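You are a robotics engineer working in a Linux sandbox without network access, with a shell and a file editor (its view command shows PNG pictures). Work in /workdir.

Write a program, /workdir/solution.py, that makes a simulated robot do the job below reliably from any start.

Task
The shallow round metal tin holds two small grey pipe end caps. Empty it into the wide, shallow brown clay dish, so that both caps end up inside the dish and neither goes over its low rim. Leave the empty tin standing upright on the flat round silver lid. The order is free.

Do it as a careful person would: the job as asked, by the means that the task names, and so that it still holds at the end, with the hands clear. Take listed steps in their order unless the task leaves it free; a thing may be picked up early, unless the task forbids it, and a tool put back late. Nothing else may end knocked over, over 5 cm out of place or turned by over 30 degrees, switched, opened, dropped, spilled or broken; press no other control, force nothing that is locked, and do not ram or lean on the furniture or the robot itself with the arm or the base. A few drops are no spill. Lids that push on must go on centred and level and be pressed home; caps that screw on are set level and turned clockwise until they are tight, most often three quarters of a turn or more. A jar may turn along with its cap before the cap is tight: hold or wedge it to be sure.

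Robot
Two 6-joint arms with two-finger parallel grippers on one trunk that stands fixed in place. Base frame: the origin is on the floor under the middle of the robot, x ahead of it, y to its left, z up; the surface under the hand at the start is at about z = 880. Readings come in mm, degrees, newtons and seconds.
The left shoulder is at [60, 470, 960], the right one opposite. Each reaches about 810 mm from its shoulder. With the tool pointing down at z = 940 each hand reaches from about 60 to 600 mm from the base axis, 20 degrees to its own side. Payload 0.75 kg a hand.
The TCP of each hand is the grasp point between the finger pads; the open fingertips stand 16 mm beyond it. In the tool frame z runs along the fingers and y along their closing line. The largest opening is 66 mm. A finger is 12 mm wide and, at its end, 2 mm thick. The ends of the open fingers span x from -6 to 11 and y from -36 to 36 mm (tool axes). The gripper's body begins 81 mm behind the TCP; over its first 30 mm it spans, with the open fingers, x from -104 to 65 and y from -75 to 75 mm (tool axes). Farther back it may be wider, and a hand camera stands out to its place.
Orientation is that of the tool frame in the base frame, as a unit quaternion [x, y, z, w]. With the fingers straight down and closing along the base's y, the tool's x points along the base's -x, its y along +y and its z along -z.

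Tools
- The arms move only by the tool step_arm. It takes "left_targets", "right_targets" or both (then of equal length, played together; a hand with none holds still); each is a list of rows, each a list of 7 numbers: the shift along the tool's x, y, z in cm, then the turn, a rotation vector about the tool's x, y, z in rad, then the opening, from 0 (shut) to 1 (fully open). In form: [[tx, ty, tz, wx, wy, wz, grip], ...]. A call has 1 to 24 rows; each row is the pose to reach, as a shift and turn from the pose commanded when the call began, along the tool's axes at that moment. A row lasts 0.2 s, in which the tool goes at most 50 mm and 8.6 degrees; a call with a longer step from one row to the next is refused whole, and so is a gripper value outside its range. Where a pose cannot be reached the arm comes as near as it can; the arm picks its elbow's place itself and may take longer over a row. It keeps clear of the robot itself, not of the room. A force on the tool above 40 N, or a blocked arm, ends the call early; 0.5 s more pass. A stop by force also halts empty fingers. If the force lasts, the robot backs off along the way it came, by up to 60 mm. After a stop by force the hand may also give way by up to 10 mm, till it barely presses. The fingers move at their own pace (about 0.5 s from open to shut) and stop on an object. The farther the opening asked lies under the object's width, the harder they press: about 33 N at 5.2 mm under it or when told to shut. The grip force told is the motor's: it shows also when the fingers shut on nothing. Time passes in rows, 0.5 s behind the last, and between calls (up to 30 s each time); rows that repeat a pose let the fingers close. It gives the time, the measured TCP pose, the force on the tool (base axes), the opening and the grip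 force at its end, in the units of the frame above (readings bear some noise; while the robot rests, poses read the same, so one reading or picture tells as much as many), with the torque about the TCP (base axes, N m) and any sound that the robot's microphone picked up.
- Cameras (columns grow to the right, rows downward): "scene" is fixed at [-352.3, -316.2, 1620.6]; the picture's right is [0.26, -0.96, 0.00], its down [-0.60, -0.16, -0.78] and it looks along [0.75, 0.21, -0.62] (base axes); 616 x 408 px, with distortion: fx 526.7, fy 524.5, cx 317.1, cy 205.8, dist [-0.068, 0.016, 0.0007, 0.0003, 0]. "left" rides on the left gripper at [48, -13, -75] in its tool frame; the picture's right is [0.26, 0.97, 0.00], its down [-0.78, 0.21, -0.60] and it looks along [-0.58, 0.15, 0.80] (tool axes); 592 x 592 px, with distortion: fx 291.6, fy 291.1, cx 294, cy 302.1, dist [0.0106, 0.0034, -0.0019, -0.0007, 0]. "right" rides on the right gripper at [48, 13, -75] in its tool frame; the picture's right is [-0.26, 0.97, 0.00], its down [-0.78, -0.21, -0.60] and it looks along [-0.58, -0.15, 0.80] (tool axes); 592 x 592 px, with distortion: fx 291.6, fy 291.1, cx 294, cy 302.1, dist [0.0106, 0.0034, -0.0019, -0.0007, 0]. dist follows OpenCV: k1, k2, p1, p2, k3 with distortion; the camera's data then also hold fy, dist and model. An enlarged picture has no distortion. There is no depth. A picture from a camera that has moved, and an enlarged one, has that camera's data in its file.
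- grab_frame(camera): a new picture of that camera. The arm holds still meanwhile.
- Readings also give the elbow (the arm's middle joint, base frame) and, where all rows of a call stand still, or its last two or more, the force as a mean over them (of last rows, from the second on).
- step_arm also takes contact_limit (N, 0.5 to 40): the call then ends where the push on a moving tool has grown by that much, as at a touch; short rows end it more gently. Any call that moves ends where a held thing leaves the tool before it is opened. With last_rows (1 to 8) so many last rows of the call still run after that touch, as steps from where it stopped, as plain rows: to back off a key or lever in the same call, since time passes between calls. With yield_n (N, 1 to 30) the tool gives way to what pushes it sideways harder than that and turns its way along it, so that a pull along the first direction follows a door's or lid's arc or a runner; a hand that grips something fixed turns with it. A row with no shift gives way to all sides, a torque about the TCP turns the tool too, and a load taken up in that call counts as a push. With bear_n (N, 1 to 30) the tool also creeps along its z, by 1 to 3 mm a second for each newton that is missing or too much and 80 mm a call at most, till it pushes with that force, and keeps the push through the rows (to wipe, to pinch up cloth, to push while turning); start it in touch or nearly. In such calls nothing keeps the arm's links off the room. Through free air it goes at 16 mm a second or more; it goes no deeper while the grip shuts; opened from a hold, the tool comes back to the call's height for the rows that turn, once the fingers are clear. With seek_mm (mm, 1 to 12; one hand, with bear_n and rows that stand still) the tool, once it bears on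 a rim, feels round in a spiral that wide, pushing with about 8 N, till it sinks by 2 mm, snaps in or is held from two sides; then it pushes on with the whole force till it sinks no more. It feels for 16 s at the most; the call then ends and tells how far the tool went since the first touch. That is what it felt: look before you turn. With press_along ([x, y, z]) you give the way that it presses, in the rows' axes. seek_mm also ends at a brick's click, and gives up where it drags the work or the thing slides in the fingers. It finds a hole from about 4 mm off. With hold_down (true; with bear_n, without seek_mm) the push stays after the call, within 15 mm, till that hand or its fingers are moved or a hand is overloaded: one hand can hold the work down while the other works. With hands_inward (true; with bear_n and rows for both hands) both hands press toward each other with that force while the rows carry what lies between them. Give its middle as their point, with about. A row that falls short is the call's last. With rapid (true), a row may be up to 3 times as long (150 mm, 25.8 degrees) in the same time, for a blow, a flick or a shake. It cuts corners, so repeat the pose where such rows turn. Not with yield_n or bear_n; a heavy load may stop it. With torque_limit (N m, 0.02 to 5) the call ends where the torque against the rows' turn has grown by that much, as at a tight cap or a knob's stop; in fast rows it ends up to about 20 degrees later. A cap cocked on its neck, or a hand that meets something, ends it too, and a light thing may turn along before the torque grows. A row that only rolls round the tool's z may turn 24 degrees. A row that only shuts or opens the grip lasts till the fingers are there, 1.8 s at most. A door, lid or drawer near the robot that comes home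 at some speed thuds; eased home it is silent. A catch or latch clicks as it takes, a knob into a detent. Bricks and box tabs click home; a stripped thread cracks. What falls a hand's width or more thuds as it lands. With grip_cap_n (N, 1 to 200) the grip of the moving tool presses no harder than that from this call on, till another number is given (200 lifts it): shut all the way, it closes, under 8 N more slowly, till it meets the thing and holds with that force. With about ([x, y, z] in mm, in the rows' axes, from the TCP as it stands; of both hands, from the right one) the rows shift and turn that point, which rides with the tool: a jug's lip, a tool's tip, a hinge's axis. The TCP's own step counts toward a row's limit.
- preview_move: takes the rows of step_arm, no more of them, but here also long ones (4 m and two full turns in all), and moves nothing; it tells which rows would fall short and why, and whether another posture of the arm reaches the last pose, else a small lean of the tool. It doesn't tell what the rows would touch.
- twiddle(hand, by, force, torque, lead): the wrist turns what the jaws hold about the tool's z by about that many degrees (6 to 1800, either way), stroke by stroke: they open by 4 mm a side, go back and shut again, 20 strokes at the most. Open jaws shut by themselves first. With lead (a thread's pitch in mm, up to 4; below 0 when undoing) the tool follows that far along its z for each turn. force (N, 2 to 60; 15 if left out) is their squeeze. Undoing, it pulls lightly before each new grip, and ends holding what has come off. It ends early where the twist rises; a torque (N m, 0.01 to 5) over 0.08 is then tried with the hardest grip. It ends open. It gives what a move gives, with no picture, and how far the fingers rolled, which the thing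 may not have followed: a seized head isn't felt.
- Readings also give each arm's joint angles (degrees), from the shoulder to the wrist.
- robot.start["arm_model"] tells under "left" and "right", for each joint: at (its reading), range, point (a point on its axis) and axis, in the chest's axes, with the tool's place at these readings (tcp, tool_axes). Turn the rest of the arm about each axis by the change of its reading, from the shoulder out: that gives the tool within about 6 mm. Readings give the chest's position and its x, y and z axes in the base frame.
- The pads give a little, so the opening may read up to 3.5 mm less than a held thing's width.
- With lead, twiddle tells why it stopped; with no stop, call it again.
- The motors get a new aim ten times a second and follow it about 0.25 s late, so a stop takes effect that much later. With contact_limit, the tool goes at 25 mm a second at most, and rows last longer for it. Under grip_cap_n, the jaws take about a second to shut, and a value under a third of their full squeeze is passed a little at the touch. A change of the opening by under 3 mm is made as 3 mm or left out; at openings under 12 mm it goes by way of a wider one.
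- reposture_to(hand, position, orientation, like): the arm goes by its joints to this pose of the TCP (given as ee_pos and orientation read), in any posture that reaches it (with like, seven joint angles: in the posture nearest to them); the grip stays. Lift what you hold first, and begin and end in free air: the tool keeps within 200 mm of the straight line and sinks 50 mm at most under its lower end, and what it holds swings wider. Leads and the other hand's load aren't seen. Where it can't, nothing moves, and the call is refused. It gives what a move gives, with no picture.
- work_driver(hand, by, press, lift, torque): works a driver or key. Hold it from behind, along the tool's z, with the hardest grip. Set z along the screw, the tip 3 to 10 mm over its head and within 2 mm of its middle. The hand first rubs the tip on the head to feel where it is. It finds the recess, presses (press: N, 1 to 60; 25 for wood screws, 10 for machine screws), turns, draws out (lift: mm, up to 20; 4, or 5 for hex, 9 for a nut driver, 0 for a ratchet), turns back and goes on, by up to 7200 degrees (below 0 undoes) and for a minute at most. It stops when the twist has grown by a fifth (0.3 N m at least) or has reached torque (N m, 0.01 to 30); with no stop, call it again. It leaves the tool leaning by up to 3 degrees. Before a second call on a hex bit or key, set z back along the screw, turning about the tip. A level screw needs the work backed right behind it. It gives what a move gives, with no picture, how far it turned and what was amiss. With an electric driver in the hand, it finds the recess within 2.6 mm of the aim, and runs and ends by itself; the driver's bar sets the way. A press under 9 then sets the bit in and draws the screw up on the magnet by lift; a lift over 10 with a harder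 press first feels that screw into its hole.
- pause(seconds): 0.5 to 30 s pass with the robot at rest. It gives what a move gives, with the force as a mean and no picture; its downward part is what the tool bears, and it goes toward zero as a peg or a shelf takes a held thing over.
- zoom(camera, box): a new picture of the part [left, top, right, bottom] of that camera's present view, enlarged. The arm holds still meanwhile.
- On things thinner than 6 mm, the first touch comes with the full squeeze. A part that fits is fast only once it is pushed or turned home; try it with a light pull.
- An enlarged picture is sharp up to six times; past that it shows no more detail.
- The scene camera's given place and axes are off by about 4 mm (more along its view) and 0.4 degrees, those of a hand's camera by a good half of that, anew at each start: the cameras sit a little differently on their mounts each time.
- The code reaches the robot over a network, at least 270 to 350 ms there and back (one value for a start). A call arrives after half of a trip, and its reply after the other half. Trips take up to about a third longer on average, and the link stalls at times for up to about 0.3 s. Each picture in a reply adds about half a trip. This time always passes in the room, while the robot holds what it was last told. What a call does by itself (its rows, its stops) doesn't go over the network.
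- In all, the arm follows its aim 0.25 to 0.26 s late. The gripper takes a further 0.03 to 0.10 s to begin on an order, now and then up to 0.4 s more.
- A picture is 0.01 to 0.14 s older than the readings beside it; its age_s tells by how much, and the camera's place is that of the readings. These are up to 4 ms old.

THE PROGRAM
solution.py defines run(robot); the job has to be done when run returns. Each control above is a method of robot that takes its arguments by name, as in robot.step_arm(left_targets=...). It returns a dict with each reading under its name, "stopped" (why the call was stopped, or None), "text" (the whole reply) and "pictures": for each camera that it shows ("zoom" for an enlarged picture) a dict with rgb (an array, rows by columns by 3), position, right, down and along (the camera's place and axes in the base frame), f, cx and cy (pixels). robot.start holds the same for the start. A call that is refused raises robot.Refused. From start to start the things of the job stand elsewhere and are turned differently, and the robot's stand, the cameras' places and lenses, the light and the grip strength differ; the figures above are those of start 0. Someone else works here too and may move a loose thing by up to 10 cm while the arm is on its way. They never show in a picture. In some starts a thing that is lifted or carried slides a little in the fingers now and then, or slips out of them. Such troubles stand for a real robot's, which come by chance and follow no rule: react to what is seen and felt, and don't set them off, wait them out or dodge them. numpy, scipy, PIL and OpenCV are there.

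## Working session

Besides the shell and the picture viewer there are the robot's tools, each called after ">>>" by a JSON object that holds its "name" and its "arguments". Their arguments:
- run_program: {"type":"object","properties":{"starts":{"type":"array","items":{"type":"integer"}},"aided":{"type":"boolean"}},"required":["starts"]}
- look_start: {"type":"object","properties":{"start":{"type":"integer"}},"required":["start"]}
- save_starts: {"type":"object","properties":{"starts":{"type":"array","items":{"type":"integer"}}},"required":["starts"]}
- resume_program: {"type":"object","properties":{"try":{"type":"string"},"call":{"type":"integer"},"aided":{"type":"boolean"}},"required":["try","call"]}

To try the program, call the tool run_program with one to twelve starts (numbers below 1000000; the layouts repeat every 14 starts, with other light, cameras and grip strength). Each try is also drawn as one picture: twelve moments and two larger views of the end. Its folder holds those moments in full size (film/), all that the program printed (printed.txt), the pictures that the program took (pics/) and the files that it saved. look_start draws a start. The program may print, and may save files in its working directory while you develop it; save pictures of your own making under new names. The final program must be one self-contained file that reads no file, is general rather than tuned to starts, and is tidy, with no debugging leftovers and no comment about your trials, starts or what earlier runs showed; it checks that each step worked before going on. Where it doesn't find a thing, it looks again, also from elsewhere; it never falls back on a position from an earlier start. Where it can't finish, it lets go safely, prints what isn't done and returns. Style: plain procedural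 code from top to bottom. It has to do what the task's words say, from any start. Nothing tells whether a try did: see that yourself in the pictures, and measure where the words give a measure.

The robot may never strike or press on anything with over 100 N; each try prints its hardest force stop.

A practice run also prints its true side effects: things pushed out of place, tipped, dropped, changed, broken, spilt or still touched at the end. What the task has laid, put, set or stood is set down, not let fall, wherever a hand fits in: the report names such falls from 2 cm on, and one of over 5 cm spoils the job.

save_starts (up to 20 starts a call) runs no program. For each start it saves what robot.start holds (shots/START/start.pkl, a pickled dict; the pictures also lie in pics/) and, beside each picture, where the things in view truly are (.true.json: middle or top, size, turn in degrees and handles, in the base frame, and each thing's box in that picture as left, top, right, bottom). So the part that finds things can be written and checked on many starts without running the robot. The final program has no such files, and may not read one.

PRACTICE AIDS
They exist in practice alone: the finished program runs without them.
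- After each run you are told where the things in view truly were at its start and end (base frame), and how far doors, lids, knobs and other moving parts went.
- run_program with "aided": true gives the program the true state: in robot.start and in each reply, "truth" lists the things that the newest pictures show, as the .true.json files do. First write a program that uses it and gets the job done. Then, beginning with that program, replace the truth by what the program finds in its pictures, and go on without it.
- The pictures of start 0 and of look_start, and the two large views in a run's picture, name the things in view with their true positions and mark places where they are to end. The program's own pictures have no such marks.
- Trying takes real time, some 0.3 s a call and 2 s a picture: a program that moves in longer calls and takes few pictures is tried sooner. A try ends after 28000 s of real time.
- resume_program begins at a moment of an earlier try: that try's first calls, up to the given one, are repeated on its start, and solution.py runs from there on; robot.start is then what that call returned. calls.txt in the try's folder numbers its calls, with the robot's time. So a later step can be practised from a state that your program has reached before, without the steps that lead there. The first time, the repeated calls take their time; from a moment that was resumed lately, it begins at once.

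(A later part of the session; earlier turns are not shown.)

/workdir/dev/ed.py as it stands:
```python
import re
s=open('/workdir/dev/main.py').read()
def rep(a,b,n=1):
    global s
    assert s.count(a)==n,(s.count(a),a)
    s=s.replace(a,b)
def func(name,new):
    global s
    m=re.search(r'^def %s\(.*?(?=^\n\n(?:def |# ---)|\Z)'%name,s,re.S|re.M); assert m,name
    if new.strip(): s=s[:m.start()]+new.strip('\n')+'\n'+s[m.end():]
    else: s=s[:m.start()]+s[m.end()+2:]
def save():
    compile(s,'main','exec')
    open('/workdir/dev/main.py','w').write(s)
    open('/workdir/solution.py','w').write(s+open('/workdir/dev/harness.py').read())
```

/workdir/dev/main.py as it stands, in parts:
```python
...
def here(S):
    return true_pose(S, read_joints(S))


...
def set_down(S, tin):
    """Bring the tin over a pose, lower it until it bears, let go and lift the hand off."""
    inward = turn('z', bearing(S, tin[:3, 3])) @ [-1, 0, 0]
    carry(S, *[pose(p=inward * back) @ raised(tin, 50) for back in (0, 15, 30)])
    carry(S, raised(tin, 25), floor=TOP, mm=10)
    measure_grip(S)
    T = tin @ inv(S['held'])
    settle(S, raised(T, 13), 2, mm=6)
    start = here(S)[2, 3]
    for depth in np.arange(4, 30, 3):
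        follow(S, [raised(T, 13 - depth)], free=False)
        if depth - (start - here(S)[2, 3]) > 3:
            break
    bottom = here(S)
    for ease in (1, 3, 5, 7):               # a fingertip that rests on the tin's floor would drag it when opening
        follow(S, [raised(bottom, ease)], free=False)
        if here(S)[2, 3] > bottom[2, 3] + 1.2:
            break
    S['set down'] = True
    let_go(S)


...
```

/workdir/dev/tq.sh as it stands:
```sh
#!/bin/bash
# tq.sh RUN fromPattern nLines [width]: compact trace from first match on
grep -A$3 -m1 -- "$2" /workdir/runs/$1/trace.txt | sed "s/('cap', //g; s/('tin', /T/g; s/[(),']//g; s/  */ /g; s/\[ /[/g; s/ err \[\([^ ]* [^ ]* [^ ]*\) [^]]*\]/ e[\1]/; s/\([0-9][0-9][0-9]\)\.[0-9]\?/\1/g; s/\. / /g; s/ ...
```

>>> {"name": "run_program", "arguments": {"starts": [100,99,85,72], "aided": true}}

```text
start 100: the program ran to its end; ended at 162 s after 71 calls; force stops 0; side effects: none; picture: runs/039_start100/film.png
truly, at the start (base frame, mm): pipe end cap middle [560.0, -150.0, 893.0], turned -90.0 degrees; clay dish middle [560.0, -310.0, 898.0], turned -90.0 degrees; pipe end cap middle [560.0, -190.0, 893.0], turned -90.0 degrees; pad tin middle [560.0, -170.0, 895.0], turned -90.0 degrees; tin lid middle [543.0, -66.0, 882.0], turned -8.0 degrees; forty millimetre deck screw middle [418.0, -361.0, 883.0], turned -60.0 degrees; duct tape middle [436.0, -7.0, 905.0], turned -90.0 degrees; forty millimetre deck screw middle [466.0, -343.0, 883.0], turned -20.0 degrees; motor oil can middle [555.0, -515.0, 1047.0], turned -94.0 degrees; forty millimetre deck screw middle [412.0, -85.0, 883.0], turned -72.0 degrees; forty millimetre deck screw middle [455.0, -80.0, 883.0], turned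 -5.0 degrees; drip emitter middle [596.0, 69.0, 890.0], turned -90.0 degrees; pole clamp middle [653.0, -55.0, 1059.0], turned -90.0 degrees; rusty nipple middle [659.0, -204.0, 894.0], turned -102.0 degrees; coffee maker stop button middle [771.0, -230.0, 1112.0], slid to -0.0 (shut 0.0, open 4.0); black hose middle [738.0, -346.0, 913.0]
truly, at the end (base frame, mm): pipe end cap middle [556.0, -311.0, 895.0], turned -129.0 degrees; clay dish middle [560.0, -310.0, 898.0], turned -90.0 degrees; pipe end cap middle [510.0, -301.0, 893.0], turned 83.0 degrees; pad tin middle [539.0, -64.0, 899.0], turned -41.0 degrees; tin lid middle [543.0, -66.0, 882.0], turned -8.0 degrees; forty millimetre deck screw middle [412.0, -85.0, 883.0], turned -72.0 degrees; forty millimetre deck screw middle [418.0, -361.0, 883.0], turned -60.0 degrees; forty millimetre deck screw middle [455.0, -80.0, 883.0], turned -5.0 degrees; forty millimetre deck screw middle [466.0, -343.0, 883.0], turned -20.0 degrees; duct tape middle [436.0, -7.0, 905.0], turned -90.0 degrees; pole clamp middle [653.0, -55.0, 1059.0], turned -90.0 degrees; rusty nipple middle [659.0, -204.0, 894.0], turned -102.0 degrees; motor oil can middle [555.0, -515.0, 1047.0], turned -94.0 degrees; corroded flat bar middle [721.0, -190.0, 912.0], turned -102.0 degrees; drip emitter middle [596.0, 69.0, 890.0], turned -90.0 degrees
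truly, parts that move: coffee maker stop button slides from 0 (shut) to 4 (open) mm: -0 at the start, -0 to -0 on the way, -0 at the end; brew button slides from 0 (shut) to 4 (open) mm: -0 at the start, -0 to -0 on the way, -0 at the end

start 99: the program ran to its end; ended at 148 s after 66 calls; force stops 0; side effects: none; picture: runs/039_start99/film.png
truly, at the start (base frame, mm): pipe end cap middle [560.0, -150.0, 893.0], turned -90.0 degrees; clay dish middle [560.0, -310.0, 898.0], turned -90.0 degrees; pipe end cap middle [560.0, -190.0, 893.0], turned -90.0 degrees; pad tin middle [560.0, -170.0, 895.0], turned -90.0 degrees; tin lid middle [544.0, -63.0, 882.0], turned -1.0 degrees; duct tape middle [436.0, -7.0, 905.0], turned -90.0 degrees; forty millimetre deck screw middle [412.0, -85.0, 883.0], turned -72.0 degrees; forty millimetre deck screw middle [455.0, -80.0, 883.0], turned -5.0 degrees; forty millimetre deck screw middle [418.0, -361.0, 883.0], turned -60.0 degrees; forty millimetre deck screw middle [466.0, -343.0, 883.0], turned -20.0 degrees; drip emitter middle [596.0, 69.0, 890.0], turned -90.0 degrees; pole clamp middle [653.0, -55.0, 1059.0], turned -90.0 degrees; motor oil can middle [555.0, -515.0, 1047.0], turned -94.0 degrees
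truly, at the end (base frame, mm): pipe end cap middle [527.0, -349.0, 895.0], turned 20.0 degrees; clay dish middle [560.0, -310.0, 898.0], turned -90.0 degrees; pipe end cap middle [516.0, -330.0, 895.0], turned -70.0 degrees; pad tin middle [546.0, -63.0, 899.0], turned -24.0 degrees; tin lid middle [544.0, -63.0, 882.0], turned -1.0 degrees; forty millimetre deck screw middle [412.0, -85.0, 883.0], turned -72.0 degrees; forty millimetre deck screw middle [418.0, -361.0, 883.0], turned -60.0 degrees; forty millimetre deck screw middle [455.0, -80.0, 883.0], turned -5.0 degrees; forty millimetre deck screw middle [466.0, -343.0, 883.0], turned -20.0 degrees; duct tape middle [436.0, -7.0, 905.0], turned -90.0 degrees; pole clamp middle [653.0, -55.0, 1059.0], turned -90.0 degrees; motor oil can middle [555.0, -515.0, 1047.0], turned -94.0 degrees; rusty nipple middle [659.0, -204.0, 894.0], turned -102.0 degrees
truly, parts that move: brew button slides from 0 (shut) to 4 (open) mm: -0 at the start, -0 to -0 on the way, -0 at the end; coffee maker stop button slides from 0 (shut) to 4 (open) mm: -0 at the start, -0 to -0 on the way, -0 at the end

start 85: the program ran to its end; ended at 144 s after 57 calls; force stops 0; side effects: none; picture: runs/039_start85/film.png
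truly, at the start (base frame, mm): pipe end cap middle [560.0, -150.0, 893.0], turned -90.0 degrees; clay dish middle [560.0, -310.0, 898.0], turned -90.0 degrees; pipe end cap middle [560.0, -190.0, 893.0], turned -90.0 degrees; pad tin middle [560.0, -170.0, 895.0], turned -90.0 degrees; tin lid middle [544.0, -63.0, 882.0], turned -1.0 degrees; motor oil can middle [555.0, -515.0, 1047.0], turned -94.0 degrees; forty millimetre deck screw middle [418.0, -361.0, 883.0], turned -60.0 degrees; forty millimetre deck screw middle [466.0, -343.0, 883.0], turned -20.0 degrees; tap spout middle [732.0, 569.0, 976.0], turned to -40.0 degrees (shut -60.0, open 60.0); sprinkler base middle [740.0, -393.0, 931.0], turned -90.0 degrees; black hose middle [738.0, -346.0, 913.0]; rusty nipple middle [659.0, -204.0, 894.0], turned -102.0 degrees; coffee maker stop button middle [771.0, -230.0, 1112.0], slid to -0.0 (shut 0.0, open 4.0); dirty clay cup middle [450.0, -780.0, 916.0], turned -90.0 degrees; brew button middle [773.0, -190.0, 1112.0], slid to -0.0 (shut 0.0, open 4.0); corroded flat bar middle [721.0, -190.0, 912.0], turned -102.0 degrees
truly, at the end (base frame, mm): pipe end cap middle [580.0, -331.0, 895.0], turned -161.0 degrees; clay dish middle [560.0, -310.0, 898.0], turned -90.0 degrees; pipe end cap middle [517.0, -303.0, 893.0], turned 84.0 degrees; pad tin middle [549.0, -64.0, 899.0], turned -27.0 degrees; forty millimetre deck screw middle [412.0, -85.0, 883.0], turned -72.0 degrees; forty millimetre deck screw middle [418.0, -361.0, 883.0], turned -60.0 degrees; forty millimetre deck screw middle [455.0, -80.0, 883.0], turned -5.0 degrees; forty millimetre deck screw middle [466.0, -343.0, 883.0], turned -20.0 degrees; duct tape middle [436.0, -7.0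, 905.0], turned -90.0 degrees; tap spout middle [732.0, 569.0, 976.0], turned to -40.0 degrees (shut -60.0, open 60.0); pole clamp middle [653.0, -55.0, 1059.0], turned -90.0 degrees; rusty nipple middle [659.0, -204.0, 894.0], turned -102.0 degrees; motor oil can middle [555.0, -515.0, 1047.0], turned -94.0 degrees; tap lever middle [826.0, 472.0, 998.0], turned to -0.0 degrees (shut 0.0, open 30.0); drip emitter middle [596.0, 69.0, 890.0], turned -90.0 degrees; corroded flat bar middle [721.0, -190.0, 912.0], turned -102.0 degrees
truly, parts that move: tap spout turns from -60 (shut) to 60 (open) degrees: -40 at the start, -40 to -40 on the way, -40 at the end; coffee maker stop button slides from 0 (shut) to 4 (open) mm: -0 at the start, -0 to -0 on the way, -0 at the end; brew button slides from 0 (shut) to 4 (open) mm: -0 at the start, -0 to -0 on the way, -0 at the end; tap lever turns from 0 (shut) to 30 (open) degrees: -0 at the start, -0 to -0 on the way, -0 at the end

start 72: the program ran to its end; ended at 139 s after 57 calls; force stops 0; side effects: none; picture: runs/039_start72/film.png
truly, at the start (base frame, mm): pipe end cap middle [560.0, -150.0, 893.0], turned -90.0 degrees; clay dish middle [560.0, -310.0, 898.0], turned -90.0 degrees; pipe end cap middle [560.0, -190.0, 893.0], turned -90.0 degrees; pad tin middle [560.0, -170.0, 895.0], turned -90.0 degrees; tin lid middle [543.0, -66.0, 882.0], turned -8.0 degrees; forty millimetre deck screw middle [418.0, -361.0, 883.0], turned -60.0 degrees; forty millimetre deck screw middle [466.0, -343.0, 883.0], turned -20.0 degrees; motor oil can middle [555.0, -515.0, 1047.0], turned -94.0 degrees; forty millimetre deck screw middle [412.0, -85.0, 883.0], turned -72.0 degrees; forty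 millimetre deck screw middle [455.0, -80.0, 883.0], turned -5.0 degrees; tap spout middle [732.0, 569.0, 976.0], turned to -40.0 degrees (shut -60.0, open 60.0); duct tape middle [436.0, -7.0, 905.0], turned -90.0 degrees; rusty nipple middle [659.0, -204.0, 894.0], turned -102.0 degrees; pole clamp middle [653.0, -55.0, 1059.0], turned -90.0 degrees; tap lever middle [826.0, 472.0, 998.0], turned to -0.0 degrees (shut 0.0, open 30.0); coffee maker stop button middle [771.0, -230.0, 1112.0], slid to -0.0 (shut 0.0, open 4.0)
truly, at the end (base frame, mm): pipe end cap middle [530.0, -321.0, 893.0], turned 36.0 degrees; clay dish middle [560.0, -310.0, 898.0], turned -90.0 degrees; pipe end cap middle [523.0, -300.0, 893.0], turned 70.0 degrees; pad tin middle [545.0, -63.0, 899.0], turned -37.0 degrees; forty millimetre deck screw middle [412.0, -85.0, 883.0], turned -72.0 degrees; forty millimetre deck screw middle [418.0, -361.0, 883.0], turned -60.0 degrees; forty millimetre deck screw middle [455.0, -80.0, 883.0], turned -5.0 degrees; forty millimetre deck screw middle [466.0, -343.0, 883.0], turned -20.0 degrees; duct tape middle [436.0, -7.0, 905.0], turned -90.0 degrees; tap spout middle [732.0, 569.0, 976.0], turned to -40.0 degrees (shut -60.0, open 60.0); pole clamp middle [653.0, -55.0, 1059.0], turned -90.0 degrees; rusty nipple middle [659.0, -204.0, 894.0], turned -102.0 degrees; motor oil can middle [555.0, -515.0, 1047.0], turned -94.0 degrees; tap lever middle [826.0, 472.0, 998.0], turned to -0.0 degrees (shut 0.0, open 30.0); corroded flat bar middle [721.0, -190.0, 912.0], turned -102.0 degrees
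truly, parts that move: tap spout turns from -60 (shut) to 60 (open) degrees: -40 at the start, -40 to -40 on the way, -40 at the end; tap lever turns from 0 (shut) to 30 (open) degrees: -0 at the start, -0 to -0 on the way, -0 at the end; coffee maker stop button slides from 0 (shut) to 4 (open) mm: -0 at the start, -0 to -0 on the way, -0 at the end; brew button slides from 0 (shut) to 4 (open) mm: -0 at the start, -0 to -0 on the way, -0 at the end; coffee pad drawer slides from 0 (shut) to 95 (open) mm: 0 at the start, 0 to 0 on the way, 0 at the end
```

```bash
cd /workdir && for s in 100 99 85 72; do echo "#### $s"; dev/tq.sh 039_start$s "== stand_on_lid" 32 100 | sed '/== recover/,$d' | grep -v "look #\|find lid"; done
```

```text
#### 100
== stand_on_lid t 85.0
 stance 9 lean 16
 move c39 t97 [473 -148 981 ] e[2.4 0.1 3.6] op 3.5 Fz 3.5
 rim [0.21 0.67] mid [471 -103 975 ] tilt 5.8 [T[472 -99.0 975] 6]
 held [5.7 -1.9 5.8 5.4 -4.3 0.2]
 stance 9 lean 16
== set_down t 97.3
 move c42 t108 [530 -124 954] e[2.8 0.5 0.1] op 3.5 Fz -8.6
 move c43 t110 [540 -115 933] e[1.7 -0.4 3.6] op 3.7 Fz -6.2
 rim [0.21 0.59] mid [542 -68 927] tilt 3.4 [T[543 -64.0 929] 4]
 held [5.9 -1.3 4.6 6.1 -3.9 0.2]
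 move c46 t115 [541 -115 916 ] e[2 0.8 -3.5] op 3.7 Fz 2.5
 move c47 t116 [538 -116 918] e[-0.3 -0.8 -0.9] op 3.7 Fz 2.5
 move c48 t118 [539 -115 916] e[0.2 0.1 1.4] op 3.7 Fz 3.0
 move c49 t119 [537 -115 910] e[-1.4 0.4 -1.6] op 3.7 Fz 2.3
 move c50 t120 [537 -115 907] e[-1.5 0.2 -1.7] op 3.7 Fz 2.6
 move c51 t121 [537 -115 907] e[-1.2 0.5 1.2] op 3.7 Fz -1.7
 move c52 t123 [538 -114 907 ] e[-0.6 1.1 3.5] op 3.7 Fz 4.9
 move c53 t124 [536 -113 907] e[-1.9 1.7 -0.7] op 3.7 Fz 2.0
 move c54 t125 [536 -113 907] e[-2 1.8 -2.4] op 3.7 Fz -0.8
 move c55 t126 [536 -113 907] e[-2.4 1.6 -4.1] op 3.5 Fz -1.9
 move c56 t128 [536 -112 908] e[-2.4 1.9 -5.7] op 3.5 Fz -6.8
 move c58 t132 [536 -110 965] e[-0 2.9 -0.8] op 25.5 Fz -8.4
#### 99
== stand_on_lid t 86.3
 stance 10 lean 15
 move c40 t98 [493 -142 980] e[3.2 -2.5 4] op 2.4 Fz 3.2
 rim [0.24 0.48] mid [490 -99.8 975] tilt 2.6 [T[481 -96.0 975] 3]
 held [-0.3 -3 -1.4 -1.1 -3.4 -0 ]
 stance 1 lean 12
== set_down t 98.3
 move c43 t106 [550 -104 957] e[0.4 2.5 0.8] op 2.4 Fz -8.0
 move c44 t107 [550 -105 928] e[0.4 0.9 -3.3] op 2.4 Fz 4.3
 rim [0.23 0.47] mid [552 -60.9 919] tilt 0.8 [T[543 -60.0 920] 1]
 held [0.4 -1.3 -3.1 -1.5 -2.9 -0 ]
 move c47 t113 [549 -108 921] e[0.1 -0.2 -0.2] op 2.4 Fz 2.8
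 move c48 t114 [549 -108 914] e[-0.6 -0.5 -2.7] op 2.4 Fz 2.4
 move c49 t115 [549 -109 909] e[-0.2 -1.5 -5.4] op 2.4 Fz 1.7
 move c50 t116 [549 -109 908] e[0.2 -1.4 -2.8] op 2.4 Fz 2.2
 move c51 t118 [549 -109 908] e[0.2 -1.5 0] op 2.4 Fz -2.9
 move c52 t119 [550 -109 907] e[0.9 -1.6 2.2] op 2.4 Fz 1.8
 move c53 t120 [551 -109 907 ] e[1.6 -1.4 4.5] op 2.4 Fz 7.4
 move c54 t121 [552 -110 907] e[0.7 -0.5 -0.4] op 2.4 Fz 1.4
 move c55 t122 [552 -110 908] e[1.2 -1.3 -1.8] op 2.4 Fz -7.2
 move c56 t124 [553 -109 911] e[1.9 -0.3 -0.8] op 2.4 Fz -10.6
 move c58 t128 [555 -108 971] e[1.9 0.6 4.5] op 26.5 Fz -8.0
#### 85
== stand_on_lid t 84.6
 stance 1 lean 13
 move c35 t96 [460 -132 976] e[1.9 0 0.3] op 3.1 Fz 3.8
 rim [0.3 0.6] mid [460 -87.9 968] tilt 2.1 [T[466 -86.0 968] 3]
 held [0.8 0.5 -1.6 -1.5 -4 -0.1]
 stance 1 lean 11
== set_down t 95.8
 move c38 t103 [533 -106 951] e[-0.9 3.6 -5.1] op 3.1 Fz -7.5
 move c39 t104 [534 -111 928 ] e[-0.1 -1 -3.9] op 3.1 Fz -3.1
 rim [0.31 0.59] mid [536 -64.2 920] tilt 1.0 [T[542 -63.0 921] 1]
 held [1.1 -0 -1.4 -1.3 -3.5 -0 ]
 move c42 t110 [534 -109 918] e[-0 0.6 -1.7] op 3.1 Fz 2.8
 move c43 t111 [534 -108 916] e[0.6 1 0.1] op 3.1 Fz 3.2
 move c44 t112 [535 -108 915] e[0.6 0.8 2.6] op 3.1 Fz 0.9
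 move c45 t114 [535 -109 921] e[0.3 -0.2 4.7] op 3.1 Fz -6.4
 move c47 t118 [534 -109 966] e[-0.8 -0.7 -2.9] op 26.2 Fz -8.3
#### 72
== stand_on_lid t 80.0
 stance -1 lean 14
 move c36 t91 [460 -124 985 ] e[2.4 -0.1 7.3] op 4.1 Fz 3.7
 rim [0.25 0.6] mid [466 -80.2 977] tilt 2.3 [T[472 -85.0 978] 2]
 held [3.7 0.2 0.5 2.3 1.2 -0 ]
 stance 4 lean 16
== set_down t 91.4
 move c39 t98 [533 -106 958] e[-0.9 0.6 1.2] op 4.1 Fz -8.1
 move c40 t100 [535 -107 932] e[0.3 -0.5 -0.4] op 4.1 Fz 2.8
 rim [0.26 0.52] mid [537 -61.8 926] tilt 2.7 [T[543 -66.0 924] 2]
 held [3.6 -0.4 2.2 1.9 3.4 -0.1]
 move c43 t106 [535 -105 916] e[0.6 0.7 -2] op 4.1 Fz 1.1
 move c44 t107 [534 -106 918] e[-0.6 0 -0.3] op 4.1 Fz -1.5
 move c45 t109 [535 -105 918] e[-0.1 0.5 4.2] op 4.1 Fz 0.5
 move c46 t110 [534 -106 918] e[-0.5 -0.5 -0.7] op 4.1 Fz -8.1
 move c47 t111 [535 -105 924 ] e[0.5 -0.1 2.4] op 4.1 Fz -8.2
 move c49 t116 [536 -104 989] e[0.7 0.5 -0.7] op 26.0 Fz -9.1
```

```bash
cd /workdir && cat > /tmp/sd.py <<'E'
import re,glob,sys
for f in sorted(sum([glob.glob('runs/%s_*/trace.txt'%r) for r in sys.argv[1:]],[])):
    L=open(f).read().split('\n')
    for i,l in enumerate(L):
        if l.startswith('== set_down'):
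            zs=[]
            for m in L[i+1:]:
                if m.startswith('=='): break
                g=re.match(r'\s+move c\d+ t\d+ \[(.*?)\] err \[(.*?)\] op ([\d.]+) Fz ([-\d.]+)',m)
                if g and float(g[3])<12: zs.append((float(g[1].split()[2]),float(g[4])))
            if len(zs)>3: print(f.split('/')[1], ' '.join('%.0f'%z for z,_ in zs[2:]), '| max Fz %.0f'%max(F for _,F in zs))
E
python3 /tmp/sd.py 031 033 035 039
cat > /tmp/e.py <<'E'
exec(open('/workdir/dev/ed.py').read())
rep("""        if depth - (start - here(S)[2, 3]) > 3:
            break
""","""        z = here(S)[2, 3]
        sticking = np.interp(z - T[2, 3], [2, 7], [3, 13])      # higher up, a short halt is only the joints' friction
        if depth - (start - z) > sticking:
            break
""")
rep("for ease in (1, 3, 5, 7):               #", "for ease in (-1, 1, 3, 5, 7):           #")
save()
E
python3 /tmp/e.py; sed -n '/^def set_down/,/^def let_go/p' dev/main.py
```

```text
031_start55 918 914 912 909 906 904 904 906 | max Fz 9
031_start58 926 922 922 918 917 909 908 906 906 906 906 906 907 908 | max Fz 6
031_start63 919 915 910 908 906 906 906 905 907 909 | max Fz 12
033_start76 923 920 917 914 910 909 909 909 909 912 | max Fz 11
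033_start78 928 923 921 918 914 912 912 912 914 | max Fz 10
033_start85 916 915 912 910 908 905 905 907 | max Fz 7
033_start85 915 917 922 917 917 914 912 907 906 906 912 | max Fz 12
033_start86 918 919 917 915 909 910 910 918 | max Fz 3
035_start46 916 915 917 918 915 913 912 912 913 | max Fz 4
035_start48 921 915 912 910 907 906 906 906 906 908 | max Fz 11
035_start70 922 920 922 919 917 912 910 908 907 908 909 | max Fz 9
035_start76 935 935 932 929 925 925 923 923 924 925 | max Fz 11
035_start85 922 922 922 915 911 908 907 906 906 904 908 | max Fz 14
035_start86 917 910 907 907 905 904 902 902 906 | max Fz 4
039_start100 916 919 917 911 908 908 907 907 908 908 908 | max Fz 5
039_start72 916 918 919 919 924 | max Fz 3
039_start85 918 916 916 921 | max Fz 3
039_start99 921 915 909 909 908 908 907 908 908 911 | max Fz 7
def set_down(S, tin):
    """Bring the tin over a pose, lower it until it bears, let go and lift the hand off."""
    inward = turn('z', bearing(S, tin[:3, 3])) @ [-1, 0, 0]
    carry(S, *[pose(p=inward * back) @ raised(tin, 50) for back in (0, 15, 30)])
    carry(S, raised(tin, 25), floor=TOP, mm=10)
    measure_grip(S)
    T = tin @ inv(S['held'])
    settle(S, raised(T, 13), 2, mm=6)
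    start = here(S)[2, 3]
    for depth in np.arange(4, 30, 3):
        follow(S, [raised(T, 13 - depth)], free=False)
        z = here(S)[2, 3]
        sticking = np.interp(z - T[2, 3], [2, 7], [3, 13])      # higher up, a short halt is only the joints' friction
        if depth - (start - z) > sticking:
            break
    bottom = here(S)
    for ease in (-1, 1, 3, 5, 7):           # a fingertip that rests on the tin's floor would drag it when opening
        follow(S, [raised(bottom, ease)], free=False)
        if here(S)[2, 3] > bottom[2, 3] + 1.2:
            break
    S['set down'] = True
    let_go(S)


def let_go(S):
```

>>> {"name": "run_program", "arguments": {"starts": [72,85,46,78,86], "aided": true}}

```text
start 72: the program ran to its end; ended at 148 s after 65 calls; force stops 0; side effects: none; picture: runs/040_start72/film.png
truly, at the start (base frame, mm): pipe end cap middle [560.0, -150.0, 893.0], turned -90.0 degrees; clay dish middle [560.0, -310.0, 898.0], turned -90.0 degrees; pipe end cap middle [560.0, -190.0, 893.0], turned -90.0 degrees; pad tin middle [560.0, -170.0, 895.0], turned -90.0 degrees; tin lid middle [543.0, -66.0, 882.0], turned -8.0 degrees; forty millimetre deck screw middle [418.0, -361.0, 883.0], turned -60.0 degrees; forty millimetre deck screw middle [466.0, -343.0, 883.0], turned -20.0 degrees; motor oil can middle [555.0, -515.0, 1047.0], turned -94.0 degrees; forty millimetre deck screw middle [412.0, -85.0, 883.0], turned -72.0 degrees; forty millimetre deck screw middle [455.0, -80.0, 883.0], turned -5.0 degrees; tap spout middle [732.0, 569.0, 976.0], turned to -40.0 degrees (shut -60.0, open 60.0); duct tape middle [436.0, -7.0, 905.0], turned -90.0 degrees; rusty nipple middle [659.0, -204.0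, 894.0], turned -102.0 degrees; pole clamp middle [653.0, -55.0, 1059.0], turned -90.0 degrees; tap lever middle [826.0, 472.0, 998.0], turned to -0.0 degrees (shut 0.0, open 30.0); coffee maker stop button middle [771.0, -230.0, 1112.0], slid to -0.0 (shut 0.0, open 4.0)
truly, at the end (base frame, mm): pipe end cap middle [550.0, -336.0, 895.0], turned -87.0 degrees; clay dish middle [560.0, -310.0, 898.0], turned -90.0 degrees; pipe end cap middle [528.0, -342.0, 895.0], turned -46.0 degrees; pad tin middle [545.0, -65.0, 899.0], turned -33.0 degrees; forty millimetre deck screw middle [412.0, -85.0, 883.0], turned -72.0 degrees; forty millimetre deck screw middle [418.0, -361.0, 883.0], turned -60.0 degrees; forty millimetre deck screw middle [455.0, -80.0, 883.0], turned -5.0 degrees; forty millimetre deck screw middle [466.0, -343.0, 883.0], turned -20.0 degrees; duct tape middle [436.0, -7.0, 905.0], turned -90.0 degrees; tap spout middle [732.0, 569.0, 976.0], turned to -40.0 degrees (shut -60.0, open 60.0); pole clamp middle [653.0, -55.0, 1059.0], turned -90.0 degrees; rusty nipple middle [659.0, -204.0, 894.0], turned -102.0 degrees; motor oil can middle [555.0, -515.0, 1047.0], turned -94.0 degrees; tap lever middle [826.0, 472.0, 998.0], turned to -0.0 degrees (shut 0.0, open 30.0); drip emitter middle [596.0, 69.0, 890.0], turned -90.0 degrees; corroded flat bar middle [721.0, -190.0, 912.0], turned -102.0 degrees
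truly, parts that move: tap spout turns from -60 (shut) to 60 (open) degrees: -40 at the start, -40 to -40 on the way, -40 at the end; tap lever turns from 0 (shut) to 30 (open) degrees: -0 at the start, -0 to -0 on the way, -0 at the end; coffee maker stop button slides from 0 (shut) to 4 (open) mm: -0 at the start, -0 to -0 on the way, -0 at the end; brew button slides from 0 (shut) to 4 (open) mm: -0 at the start, -0 to -0 on the way, -0 at the end; coffee pad drawer slides from 0 (shut) to 95 (open) mm: 0 at the start, 0 to 0 on the way, 0 at the end

start 85: the program ran to its end; ended at 150 s after 60 calls; force stops 0; side effects: none; picture: runs/040_start85/film.png
truly, at the start (base frame, mm): pipe end cap middle [560.0, -150.0, 893.0], turned -90.0 degrees; clay dish middle [560.0, -310.0, 898.0], turned -90.0 degrees; pipe end cap middle [560.0, -190.0, 893.0], turned -90.0 degrees; pad tin middle [560.0, -170.0, 895.0], turned -90.0 degrees; tin lid middle [544.0, -63.0, 882.0], turned -1.0 degrees; motor oil can middle [555.0, -515.0, 1047.0], turned -94.0 degrees; forty millimetre deck screw middle [418.0, -361.0, 883.0], turned -60.0 degrees; forty millimetre deck screw middle [466.0, -343.0, 883.0], turned -20.0 degrees; tap spout middle [732.0, 569.0, 976.0], turned to -40.0 degrees (shut -60.0, open 60.0); sprinkler base middle [740.0, -393.0, 931.0], turned -90.0 degrees; black hose middle [738.0, -346.0, 913.0]; rusty nipple middle [659.0, -204.0, 894.0], turned -102.0 degrees; coffee maker stop button middle [771.0, -230.0, 1112.0], slid to -0.0 (shut 0.0, open 4.0); dirty clay cup middle [450.0, -780.0, 916.0], turned -90.0 degrees; brew button middle [773.0, -190.0, 1112.0], slid to -0.0 (shut 0.0, open 4.0); corroded flat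 bar middle [721.0, -190.0, 912.0], turned -102.0 degrees
truly, at the end (base frame, mm): pipe end cap middle [517.0, -328.0, 893.0], turned -76.0 degrees; clay dish middle [560.0, -310.0, 898.0], turned -90.0 degrees; pipe end cap middle [522.0, -299.0, 893.0], turned 74.0 degrees; pad tin middle [545.0, -58.0, 899.0], turned -42.0 degrees; forty millimetre deck screw middle [412.0, -85.0, 883.0], turned -72.0 degrees; forty millimetre deck screw middle [418.0, -361.0, 883.0], turned -60.0 degrees; forty millimetre deck screw middle [455.0, -80.0, 883.0], turned -5.0 degrees; forty millimetre deck screw middle [466.0, -343.0, 883.0], turned -20.0 degrees; duct tape middle [436.0, -7.0, 905.0], turned -90.0 degrees; tap spout middle [732.0, 569.0, 976.0], turned to -40.0 degrees (shut -60.0, open 60.0); pole clamp middle [653.0, -55.0, 1059.0], turned -90.0 degrees; rusty nipple middle [659.0, -204.0, 894.0], turned -102.0 degrees; motor oil can middle [555.0, -515.0, 1047.0], turned -94.0 degrees; tap lever middle [826.0, 472.0, 998.0], turned to -0.0 degrees (shut 0.0, open 30.0); drip emitter middle [596.0, 69.0, 890.0], turned -90.0 degrees
truly, parts that move: tap spout turns from -60 (shut) to 60 (open) degrees: -40 at the start, -40 to -40 on the way, -40 at the end; coffee maker stop button slides from 0 (shut) to 4 (open) mm: -0 at the start, -0 to -0 on the way, -0 at the end; brew button slides from 0 (shut) to 4 (open) mm: -0 at the start, -0 to -0 on the way, -0 at the end; tap lever turns from 0 (shut) to 30 (open) degrees: -0 at the start, -0 to -0 on the way, -0 at the end

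start 46: the program ran to its end; ended at 135 s after 60 calls; force stops 0; side effects: none; picture: runs/040_start46/film.png
truly, at the start (base frame, mm): pipe end cap middle [460.0, -150.0, 893.0], turned -90.0 degrees; clay dish middle [460.0, -310.0, 898.0], turned -90.0 degrees; pipe end cap middle [460.0, -190.0, 893.0], turned -90.0 degrees; pad tin middle [460.0, -170.0, 895.0], turned -90.0 degrees; tin lid middle [447.0, -48.0, 882.0], turned -166.0 degrees; forty millimetre deck screw middle [318.0, -361.0, 883.0], turned -60.0 degrees; forty millimetre deck screw middle [366.0, -343.0, 883.0], turned -20.0 degrees; tap spout middle [632.0, 569.0, 976.0], turned to -40.0 degrees (shut -60.0, open 60.0); motor oil can middle [455.0, -515.0, 1047.0], turned -94.0 degrees; forty millimetre deck screw middle [312.0, -85.0, 883.0], turned -72.0 degrees; forty millimetre deck screw middle [355.0, -80.0, 883.0], turned -5.0 degrees; tap lever middle [726.0, 472.0, 998.0], turned to -0.0 degrees (shut 0.0, open 30.0); rusty nipple middle [559.0, -204.0, 894.0], turned -102.0 degrees; duct tape middle [336.0, -7.0, 905.0], turned -90.0 degrees; pole clamp middle [553.0, -55.0, 1059.0], turned -90.0 degrees; coffee maker stop button middle [671.0, -230.0, 1112.0], slid to -0.0 (shut 0.0, open 4.0)
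truly, at the end (base frame, mm): pipe end cap middle [412.0, -299.0, 893.0], turned 11.0 degrees; clay dish middle [460.0, -310.0, 898.0], turned -90.0 degrees; pipe end cap middle [418.0, -342.0, 898.0], turned -111.0 degrees; pad tin middle [443.0, -47.0, 899.0], turned 18.0 degrees; forty millimetre deck screw middle [312.0, -85.0, 883.0], turned -72.0 degrees; forty millimetre deck screw middle [355.0, -80.0, 883.0], turned -5.0 degrees; forty millimetre deck screw middle [366.0, -343.0, 883.0], turned -20.0 degrees; forty millimetre deck screw middle [318.0, -361.0, 883.0], turned -60.0 degrees; duct tape middle [336.0, -7.0, 905.0], turned -90.0 degrees; tap spout middle [632.0, 569.0, 976.0], turned to -40.0 degrees (shut -60.0, open 60.0); pole clamp middle [553.0, -55.0, 1059.0], turned -90.0 degrees; rusty nipple middle [559.0, -204.0, 894.0], turned -102.0 degrees; tap lever middle [726.0, 472.0, 998.0], turned to -0.0 degrees (shut 0.0, open 30.0); motor oil can middle [455.0, -515.0, 1047.0], turned -94.0 degrees; corroded flat bar middle [621.0, -190.0, 912.0], turned -102.0 degrees; old pipe middle [614.0, -188.0, 892.0], turned -89.0 degrees
truly, parts that move: tap spout turns from -60 (shut) to 60 (open) degrees: -40 at the start, -40 to -40 on the way, -40 at the end; tap lever turns from 0 (shut) to 30 (open) degrees: -0 at the start, -0 to -0 on the way, -0 at the end; coffee maker stop button slides from 0 (shut) to 4 (open) mm: -0 at the start, -0 to -0 on the way, -0 at the end; brew button slides from 0 (shut) to 4 (open) mm: -0 at the start, -0 to -0 on the way, -0 at the end; coffee pad drawer slides from 0 (shut) to 95 (open) mm: 0 at the start, 0 to 0 on the way, 0 at the end

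start 78: the program ran to its end; ended at 139 s after 57 calls; force stops 0; side effects: none; picture: runs/040_start78/film.png
truly, at the start (base frame, mm): pipe end cap middle [460.0, -150.0, 893.0], turned -90.0 degrees; clay dish middle [460.0, -310.0, 898.0], turned -90.0 degrees; pipe end cap middle [460.0, -190.0, 893.0], turned -90.0 degrees; pad tin middle [460.0, -170.0, 895.0], turned -90.0 degrees; tin lid middle [441.0, -9.0, 882.0], turned -179.0 degrees; motor oil can middle [455.0, -515.0, 1047.0], turned -94.0 degrees; forty millimetre deck screw middle [318.0, -361.0, 883.0], turned -60.0 degrees; forty millimetre deck screw middle [366.0, -343.0, 883.0], turned -20.0 degrees; coffee maker stop button middle [671.0, -230.0, 1112.0], slid to -0.0 (shut 0.0, open 4.0); forty millimetre deck screw middle [312.0, -85.0, 883.0], turned -72.0 degrees; forty millimetre deck screw middle [355.0, -80.0, 883.0], turned -5.0 degrees; brew button middle [673.0, -190.0, 1112.0], slid to -0.0 (shut 0.0, open 4.0); pole clamp middle [553.0, -55.0, 1059.0], turned -90.0 degrees; tap spout middle [632.0, 569.0, 976.0], turned to -40.0 degrees (shut -60.0, open 60.0); rusty nipple middle [559.0, -204.0, 894.0], turned -102.0 degrees; duct tape middle [336.0, -7.0, 905.0], turned -90.0 degrees
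truly, at the end (base frame, mm): pipe end cap middle [409.0, -314.0, 893.0], turned 23.0 degrees; clay dish middle [460.0, -310.0, 898.0], turned -90.0 degrees; pipe end cap middle [472.0, -290.0, 895.0], turned -54.0 degrees; pad tin middle [440.0, -5.0, 899.0], turned 20.0 degrees; forty millimetre deck screw middle [312.0, -85.0, 883.0], turned -72.0 degrees; forty millimetre deck screw middle [355.0, -80.0, 883.0], turned -5.0 degrees; forty millimetre deck screw middle [366.0, -343.0, 883.0], turned -20.0 degrees; forty millimetre deck screw middle [318.0, -361.0, 883.0], turned -60.0 degrees; duct tape middle [336.0, -7.0, 905.0], turned -90.0 degrees; pole clamp middle [553.0, -55.0, 1059.0], turned -90.0 degrees; rusty nipple middle [559.0, -204.0, 894.0], turned -102.0 degrees; motor oil can middle [455.0, -515.0, 1047.0], turned -94.0 degrees; corroded flat bar middle [621.0, -190.0, 912.0], turned -102.0 degrees; old pipe middle [614.0, -188.0, 892.0], turned -89.0 degrees; coffee maker stop button middle [671.0, -230.0, 1112.0], slid to -0.0 (shut 0.0, open 4.0); brew button middle [673.0, -190.0, 1112.0], slid to -0.0 (shut 0.0, open 4.0)
truly, parts that move: coffee maker stop button slides from 0 (shut) to 4 (open) mm: -0 at the start, -0 to -0 on the way, -0 at the end; brew button slides from 0 (shut) to 4 (open) mm: -0 at the start, -0 to -0 on the way, -0 at the end; tap spout turns from -60 (shut) to 60 (open) degrees: -40 at the start, -40 to -40 on the way, -40 at the end

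start 86: the program ran to its end; ended at 145 s after 59 calls; force stops 0; side effects: none; picture: runs/040_start86/film.png
truly, at the start (base frame, mm): pipe end cap middle [560.0, -150.0, 893.0], turned -90.0 degrees; clay dish middle [560.0, -310.0, 898.0], turned -90.0 degrees; pipe end cap middle [560.0, -190.0, 893.0], turned -90.0 degrees; pad tin middle [560.0, -170.0, 895.0], turned -90.0 degrees; tin lid middle [543.0, -66.0, 882.0], turned -8.0 degrees; forty millimetre deck screw middle [418.0, -361.0, 883.0], turned -60.0 degrees; forty millimetre deck screw middle [466.0, -343.0, 883.0], turned -20.0 degrees; duct tape middle [436.0, -7.0, 905.0], turned -90.0 degrees; motor oil can middle [555.0, -515.0, 1047.0], turned -94.0 degrees; pole clamp middle [653.0, -55.0, 1059.0], turned -90.0 degrees
truly, at the end (base frame, mm): pipe end cap middle [528.0, -315.0, 893.0], turned 34.0 degrees; clay dish middle [560.0, -310.0, 898.0], turned -90.0 degrees; pipe end cap middle [516.0, -289.0, 893.0], turned 49.0 degrees; pad tin middle [543.0, -65.0, 899.0], turned -42.0 degrees; forty millimetre deck screw middle [412.0, -85.0, 883.0], turned -72.0 degrees; forty millimetre deck screw middle [418.0, -361.0, 883.0], turned -60.0 degrees; forty millimetre deck screw middle [455.0, -80.0, 883.0], turned -5.0 degrees; forty millimetre deck screw middle [466.0, -343.0, 883.0], turned -20.0 degrees; duct tape middle [436.0, -7.0, 905.0], turned -90.0 degrees; pole clamp middle [653.0, -55.0, 1059.0], turned -90.0 degrees; rusty nipple middle [659.0, -204.0, 894.0], turned -102.0 degrees; motor oil can middle [555.0, -515.0, 1047.0], turned -94.0 degrees; drip emitter middle [596.0, 69.0, 890.0], turned -90.0 degrees; corroded flat bar middle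 [721.0, -190.0, 912.0], turned -102.0 degrees; old pipe middle [714.0, -188.0, 892.0], turned -89.0 degrees
truly, parts that move: brew button slides from 0 (shut) to 4 (open) mm: -0 at the start, -0 to -0 on the way, -0 at the end; coffee maker stop button slides from 0 (shut) to 4 (open) mm: -0 at the start, -0 to -0 on the way, -0 at the end; coffee pad drawer slides from 0 (shut) to 95 (open) mm: 0 at the start, 0 to 0 on the way, 0 at the end
```

```bash
cd /workdir && python3 /tmp/sd.py 040; for s in 72 85 46 78 86; do dev/tq.sh 040_start$s "== set_down" 6 100 | grep -h "rim"; done; cp dev/main.py solution.py; cp dev/main.py dev/main_041.py; awk 'length>120' solution.py | wc -l; python3 -m py_compile solution.py && echo ok
```

```text
040_start46 913 917 915 913 910 908 906 905 905 908 | max Fz 5
040_start72 923 919 917 913 910 908 907 906 908 909 | max Fz 8
040_start78 921 923 922 922 918 917 914 917 | max Fz 6
040_start85 922 913 912 908 908 906 904 903 903 904 | max Fz 21
040_start86 920 918 915 914 911 909 910 913 | max Fz 4
 rim [0.29 0.5] mid [538 -60 926 ] tilt 0.8 [T[544 -65.0 926] 2]
 rim [0.22 0.61] mid [535 -61.3 922] tilt 1.8 [T[541 -60.0 923] 2]
 rim [0.17 0.68] mid [452 -45 925] tilt 1.5 [T[445 -47.0 926] 2]
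 rim [0.3 0.64] mid [439 -6.3 916] tilt 2.3 [T[437 -7.0 915] 3]
 rim [0.27 0.6] mid [541 -74.7 923] tilt 0.6 [T[543 -66.0 923] 1]
0
ok
```

```bash
cd /workdir && for s in 78 86 85; do echo "## $s"; dev/tq.sh 040_start$s "== set_down" 22 100 | sed '/== recover/,$d' | grep -v "look #\|find lid"; done
```

```text
## 78
== set_down t 87.7
 move c36 t94 [448 -49.9 955] e[-0.3 0.4 -4.5] op 2.4 Fz 4.3
 move c37 t96 [450 -49.2 928] e[1.2 1 -6.6] op 2.4 Fz 3.9
 rim [0.3 0.64] mid [439 -6.3 916] tilt 2.3 [T[437 -7.0 915] 3]
 held [3.5 -1.3 -4.9 -1.7 -11.2 -0.2]
 move c40 t102 [450 -51.1 921] e[0.8 0.2 -2.7] op 2.4 Fz 2.5
 move c41 t103 [450 -51.8 922] e[0.6 -0.4 -1.3] op 2.4 Fz -6.7
 move c42 t104 [449 -51.9 921] e[0.1 -0.5 1.9] op 2.4 Fz -4.7
 move c43 t106 [450 -51.3 921] e[0.5 -0 4.9] op 2.4 Fz 4.7
 move c44 t107 [450 -51.3 918] e[0.8 -0 4.2] op 2.4 Fz 5.5
 move c45 t108 [451 -50.2 917] e[1.3 1.1 6.2] op 2.4 Fz 5.2
 move c46 t110 [451 -50 913] e[1.4 1.3 5.5] op 2.4 Fz 5.7
 move c47 t111 [453 -48.1 917] e[1.9 1.9 4.5] op 2.4 Fz 0.2
 move c49 t116 [454 -46.7 972] e[1.4 1.6 4.2] op 26.4 Fz -8.3
## 86
== set_down t 91.3
 move c36 t99 [532 -118 957] e[-0 2.3 1.5] op 4.0 Fz -9.2
 move c37 t100 [532 -120 928] e[0.2 0.6 -2.3] op 4.0 Fz 4.1
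 rim [0.27 0.6] mid [541 -74.7 923] tilt 0.6 [T[543 -66.0 923] 1]
 held [4.9 0.8 1.4 2.2 -0 0 ]
 move c40 t106 [532 -121 919] e[0.4 -0.6 0] op 4.0 Fz 3.3
 move c41 t108 [532 -120 917] e[-0.3 0.4 1.7] op 4.0 Fz 3.4
 move c42 t109 [532 -121 915] e[0.1 0.2 2.5] op 4.0 Fz 3.5
 move c43 t110 [532 -120 913] e[-0.3 0.3 3.8] op 4.0 Fz 2.5
 move c44 t112 [532 -121 911] e[-0.1 -0 4.6] op 4.0 Fz -4.8
 move c45 t113 [532 -120 908] e[0.4 0.4 4.8] op 4.0 Fz 2.3
 move c46 t114 [531 -119 909] e[-1.2 1.6 2] op 4.0 Fz -7.8
 move c47 t115 [532 -118 912] e[-0.7 2 3] op 4.0 Fz -7.4
 move c49 t120 [531 -116 967] e[-0.6 2.1 0.1] op 25.8 Fz -8.4
## 85
== set_down t 89.7
 move c35 t100 [531 -107 954] e[-1.6 0.2 -4.7] op 3.7 Fz -7.7
 move c36 t102 [533 -108 930] e[0.9 -0.1 -3] op 3.7 Fz 3.6
 rim [0.22 0.61] mid [535 -61.3 922] tilt 1.8 [T[541 -60.0 923] 2]
 held [4.6 -1 -0.5 2.2 -5.1 0.1]
 move c39 t108 [533 -107 921] e[0.1 0.8 0.2] op 3.7 Fz 0.6
 move c40 t109 [531 -108 912] e[-1.2 -0.2 -5.1] op 3.7 Fz 1.8
 move c41 t110 [532 -108 911] e[-1 -0.1 -3.2] op 3.7 Fz 0.8
 move c42 t112 [532 -109 908] e[-0.5 -0.6 -3.3] op 3.7 Fz 5.8
 move c43 t113 [533 -108 908] e[0.2 -0.1 -0.1] op 3.7 Fz 4.7
 move c44 t114 [533 -108 906] e[0.5 -0 0.9] op 4.1 Fz 4.8
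 move c45 t115 [534 -109 904] e[0.9 -0.5 1.7] op 4.1 Fz 10.1
 move c46 t117 [534 -109 902] e[1.4 -0.5 3.2] op 3.7 Fz 15.8
 move c47 t118 [535 -108 902] e[1.9 -0.2 5.9] op 3.7 Fz 21.4
 move c48 t119 [535 -107 903] e[0.6 1.3 2.3] op 3.7 Fz -9.0
 move c50 t124 [536 -104 960] e[0.2 2.5 -2.2] op 25.8 Fz -8.2
```

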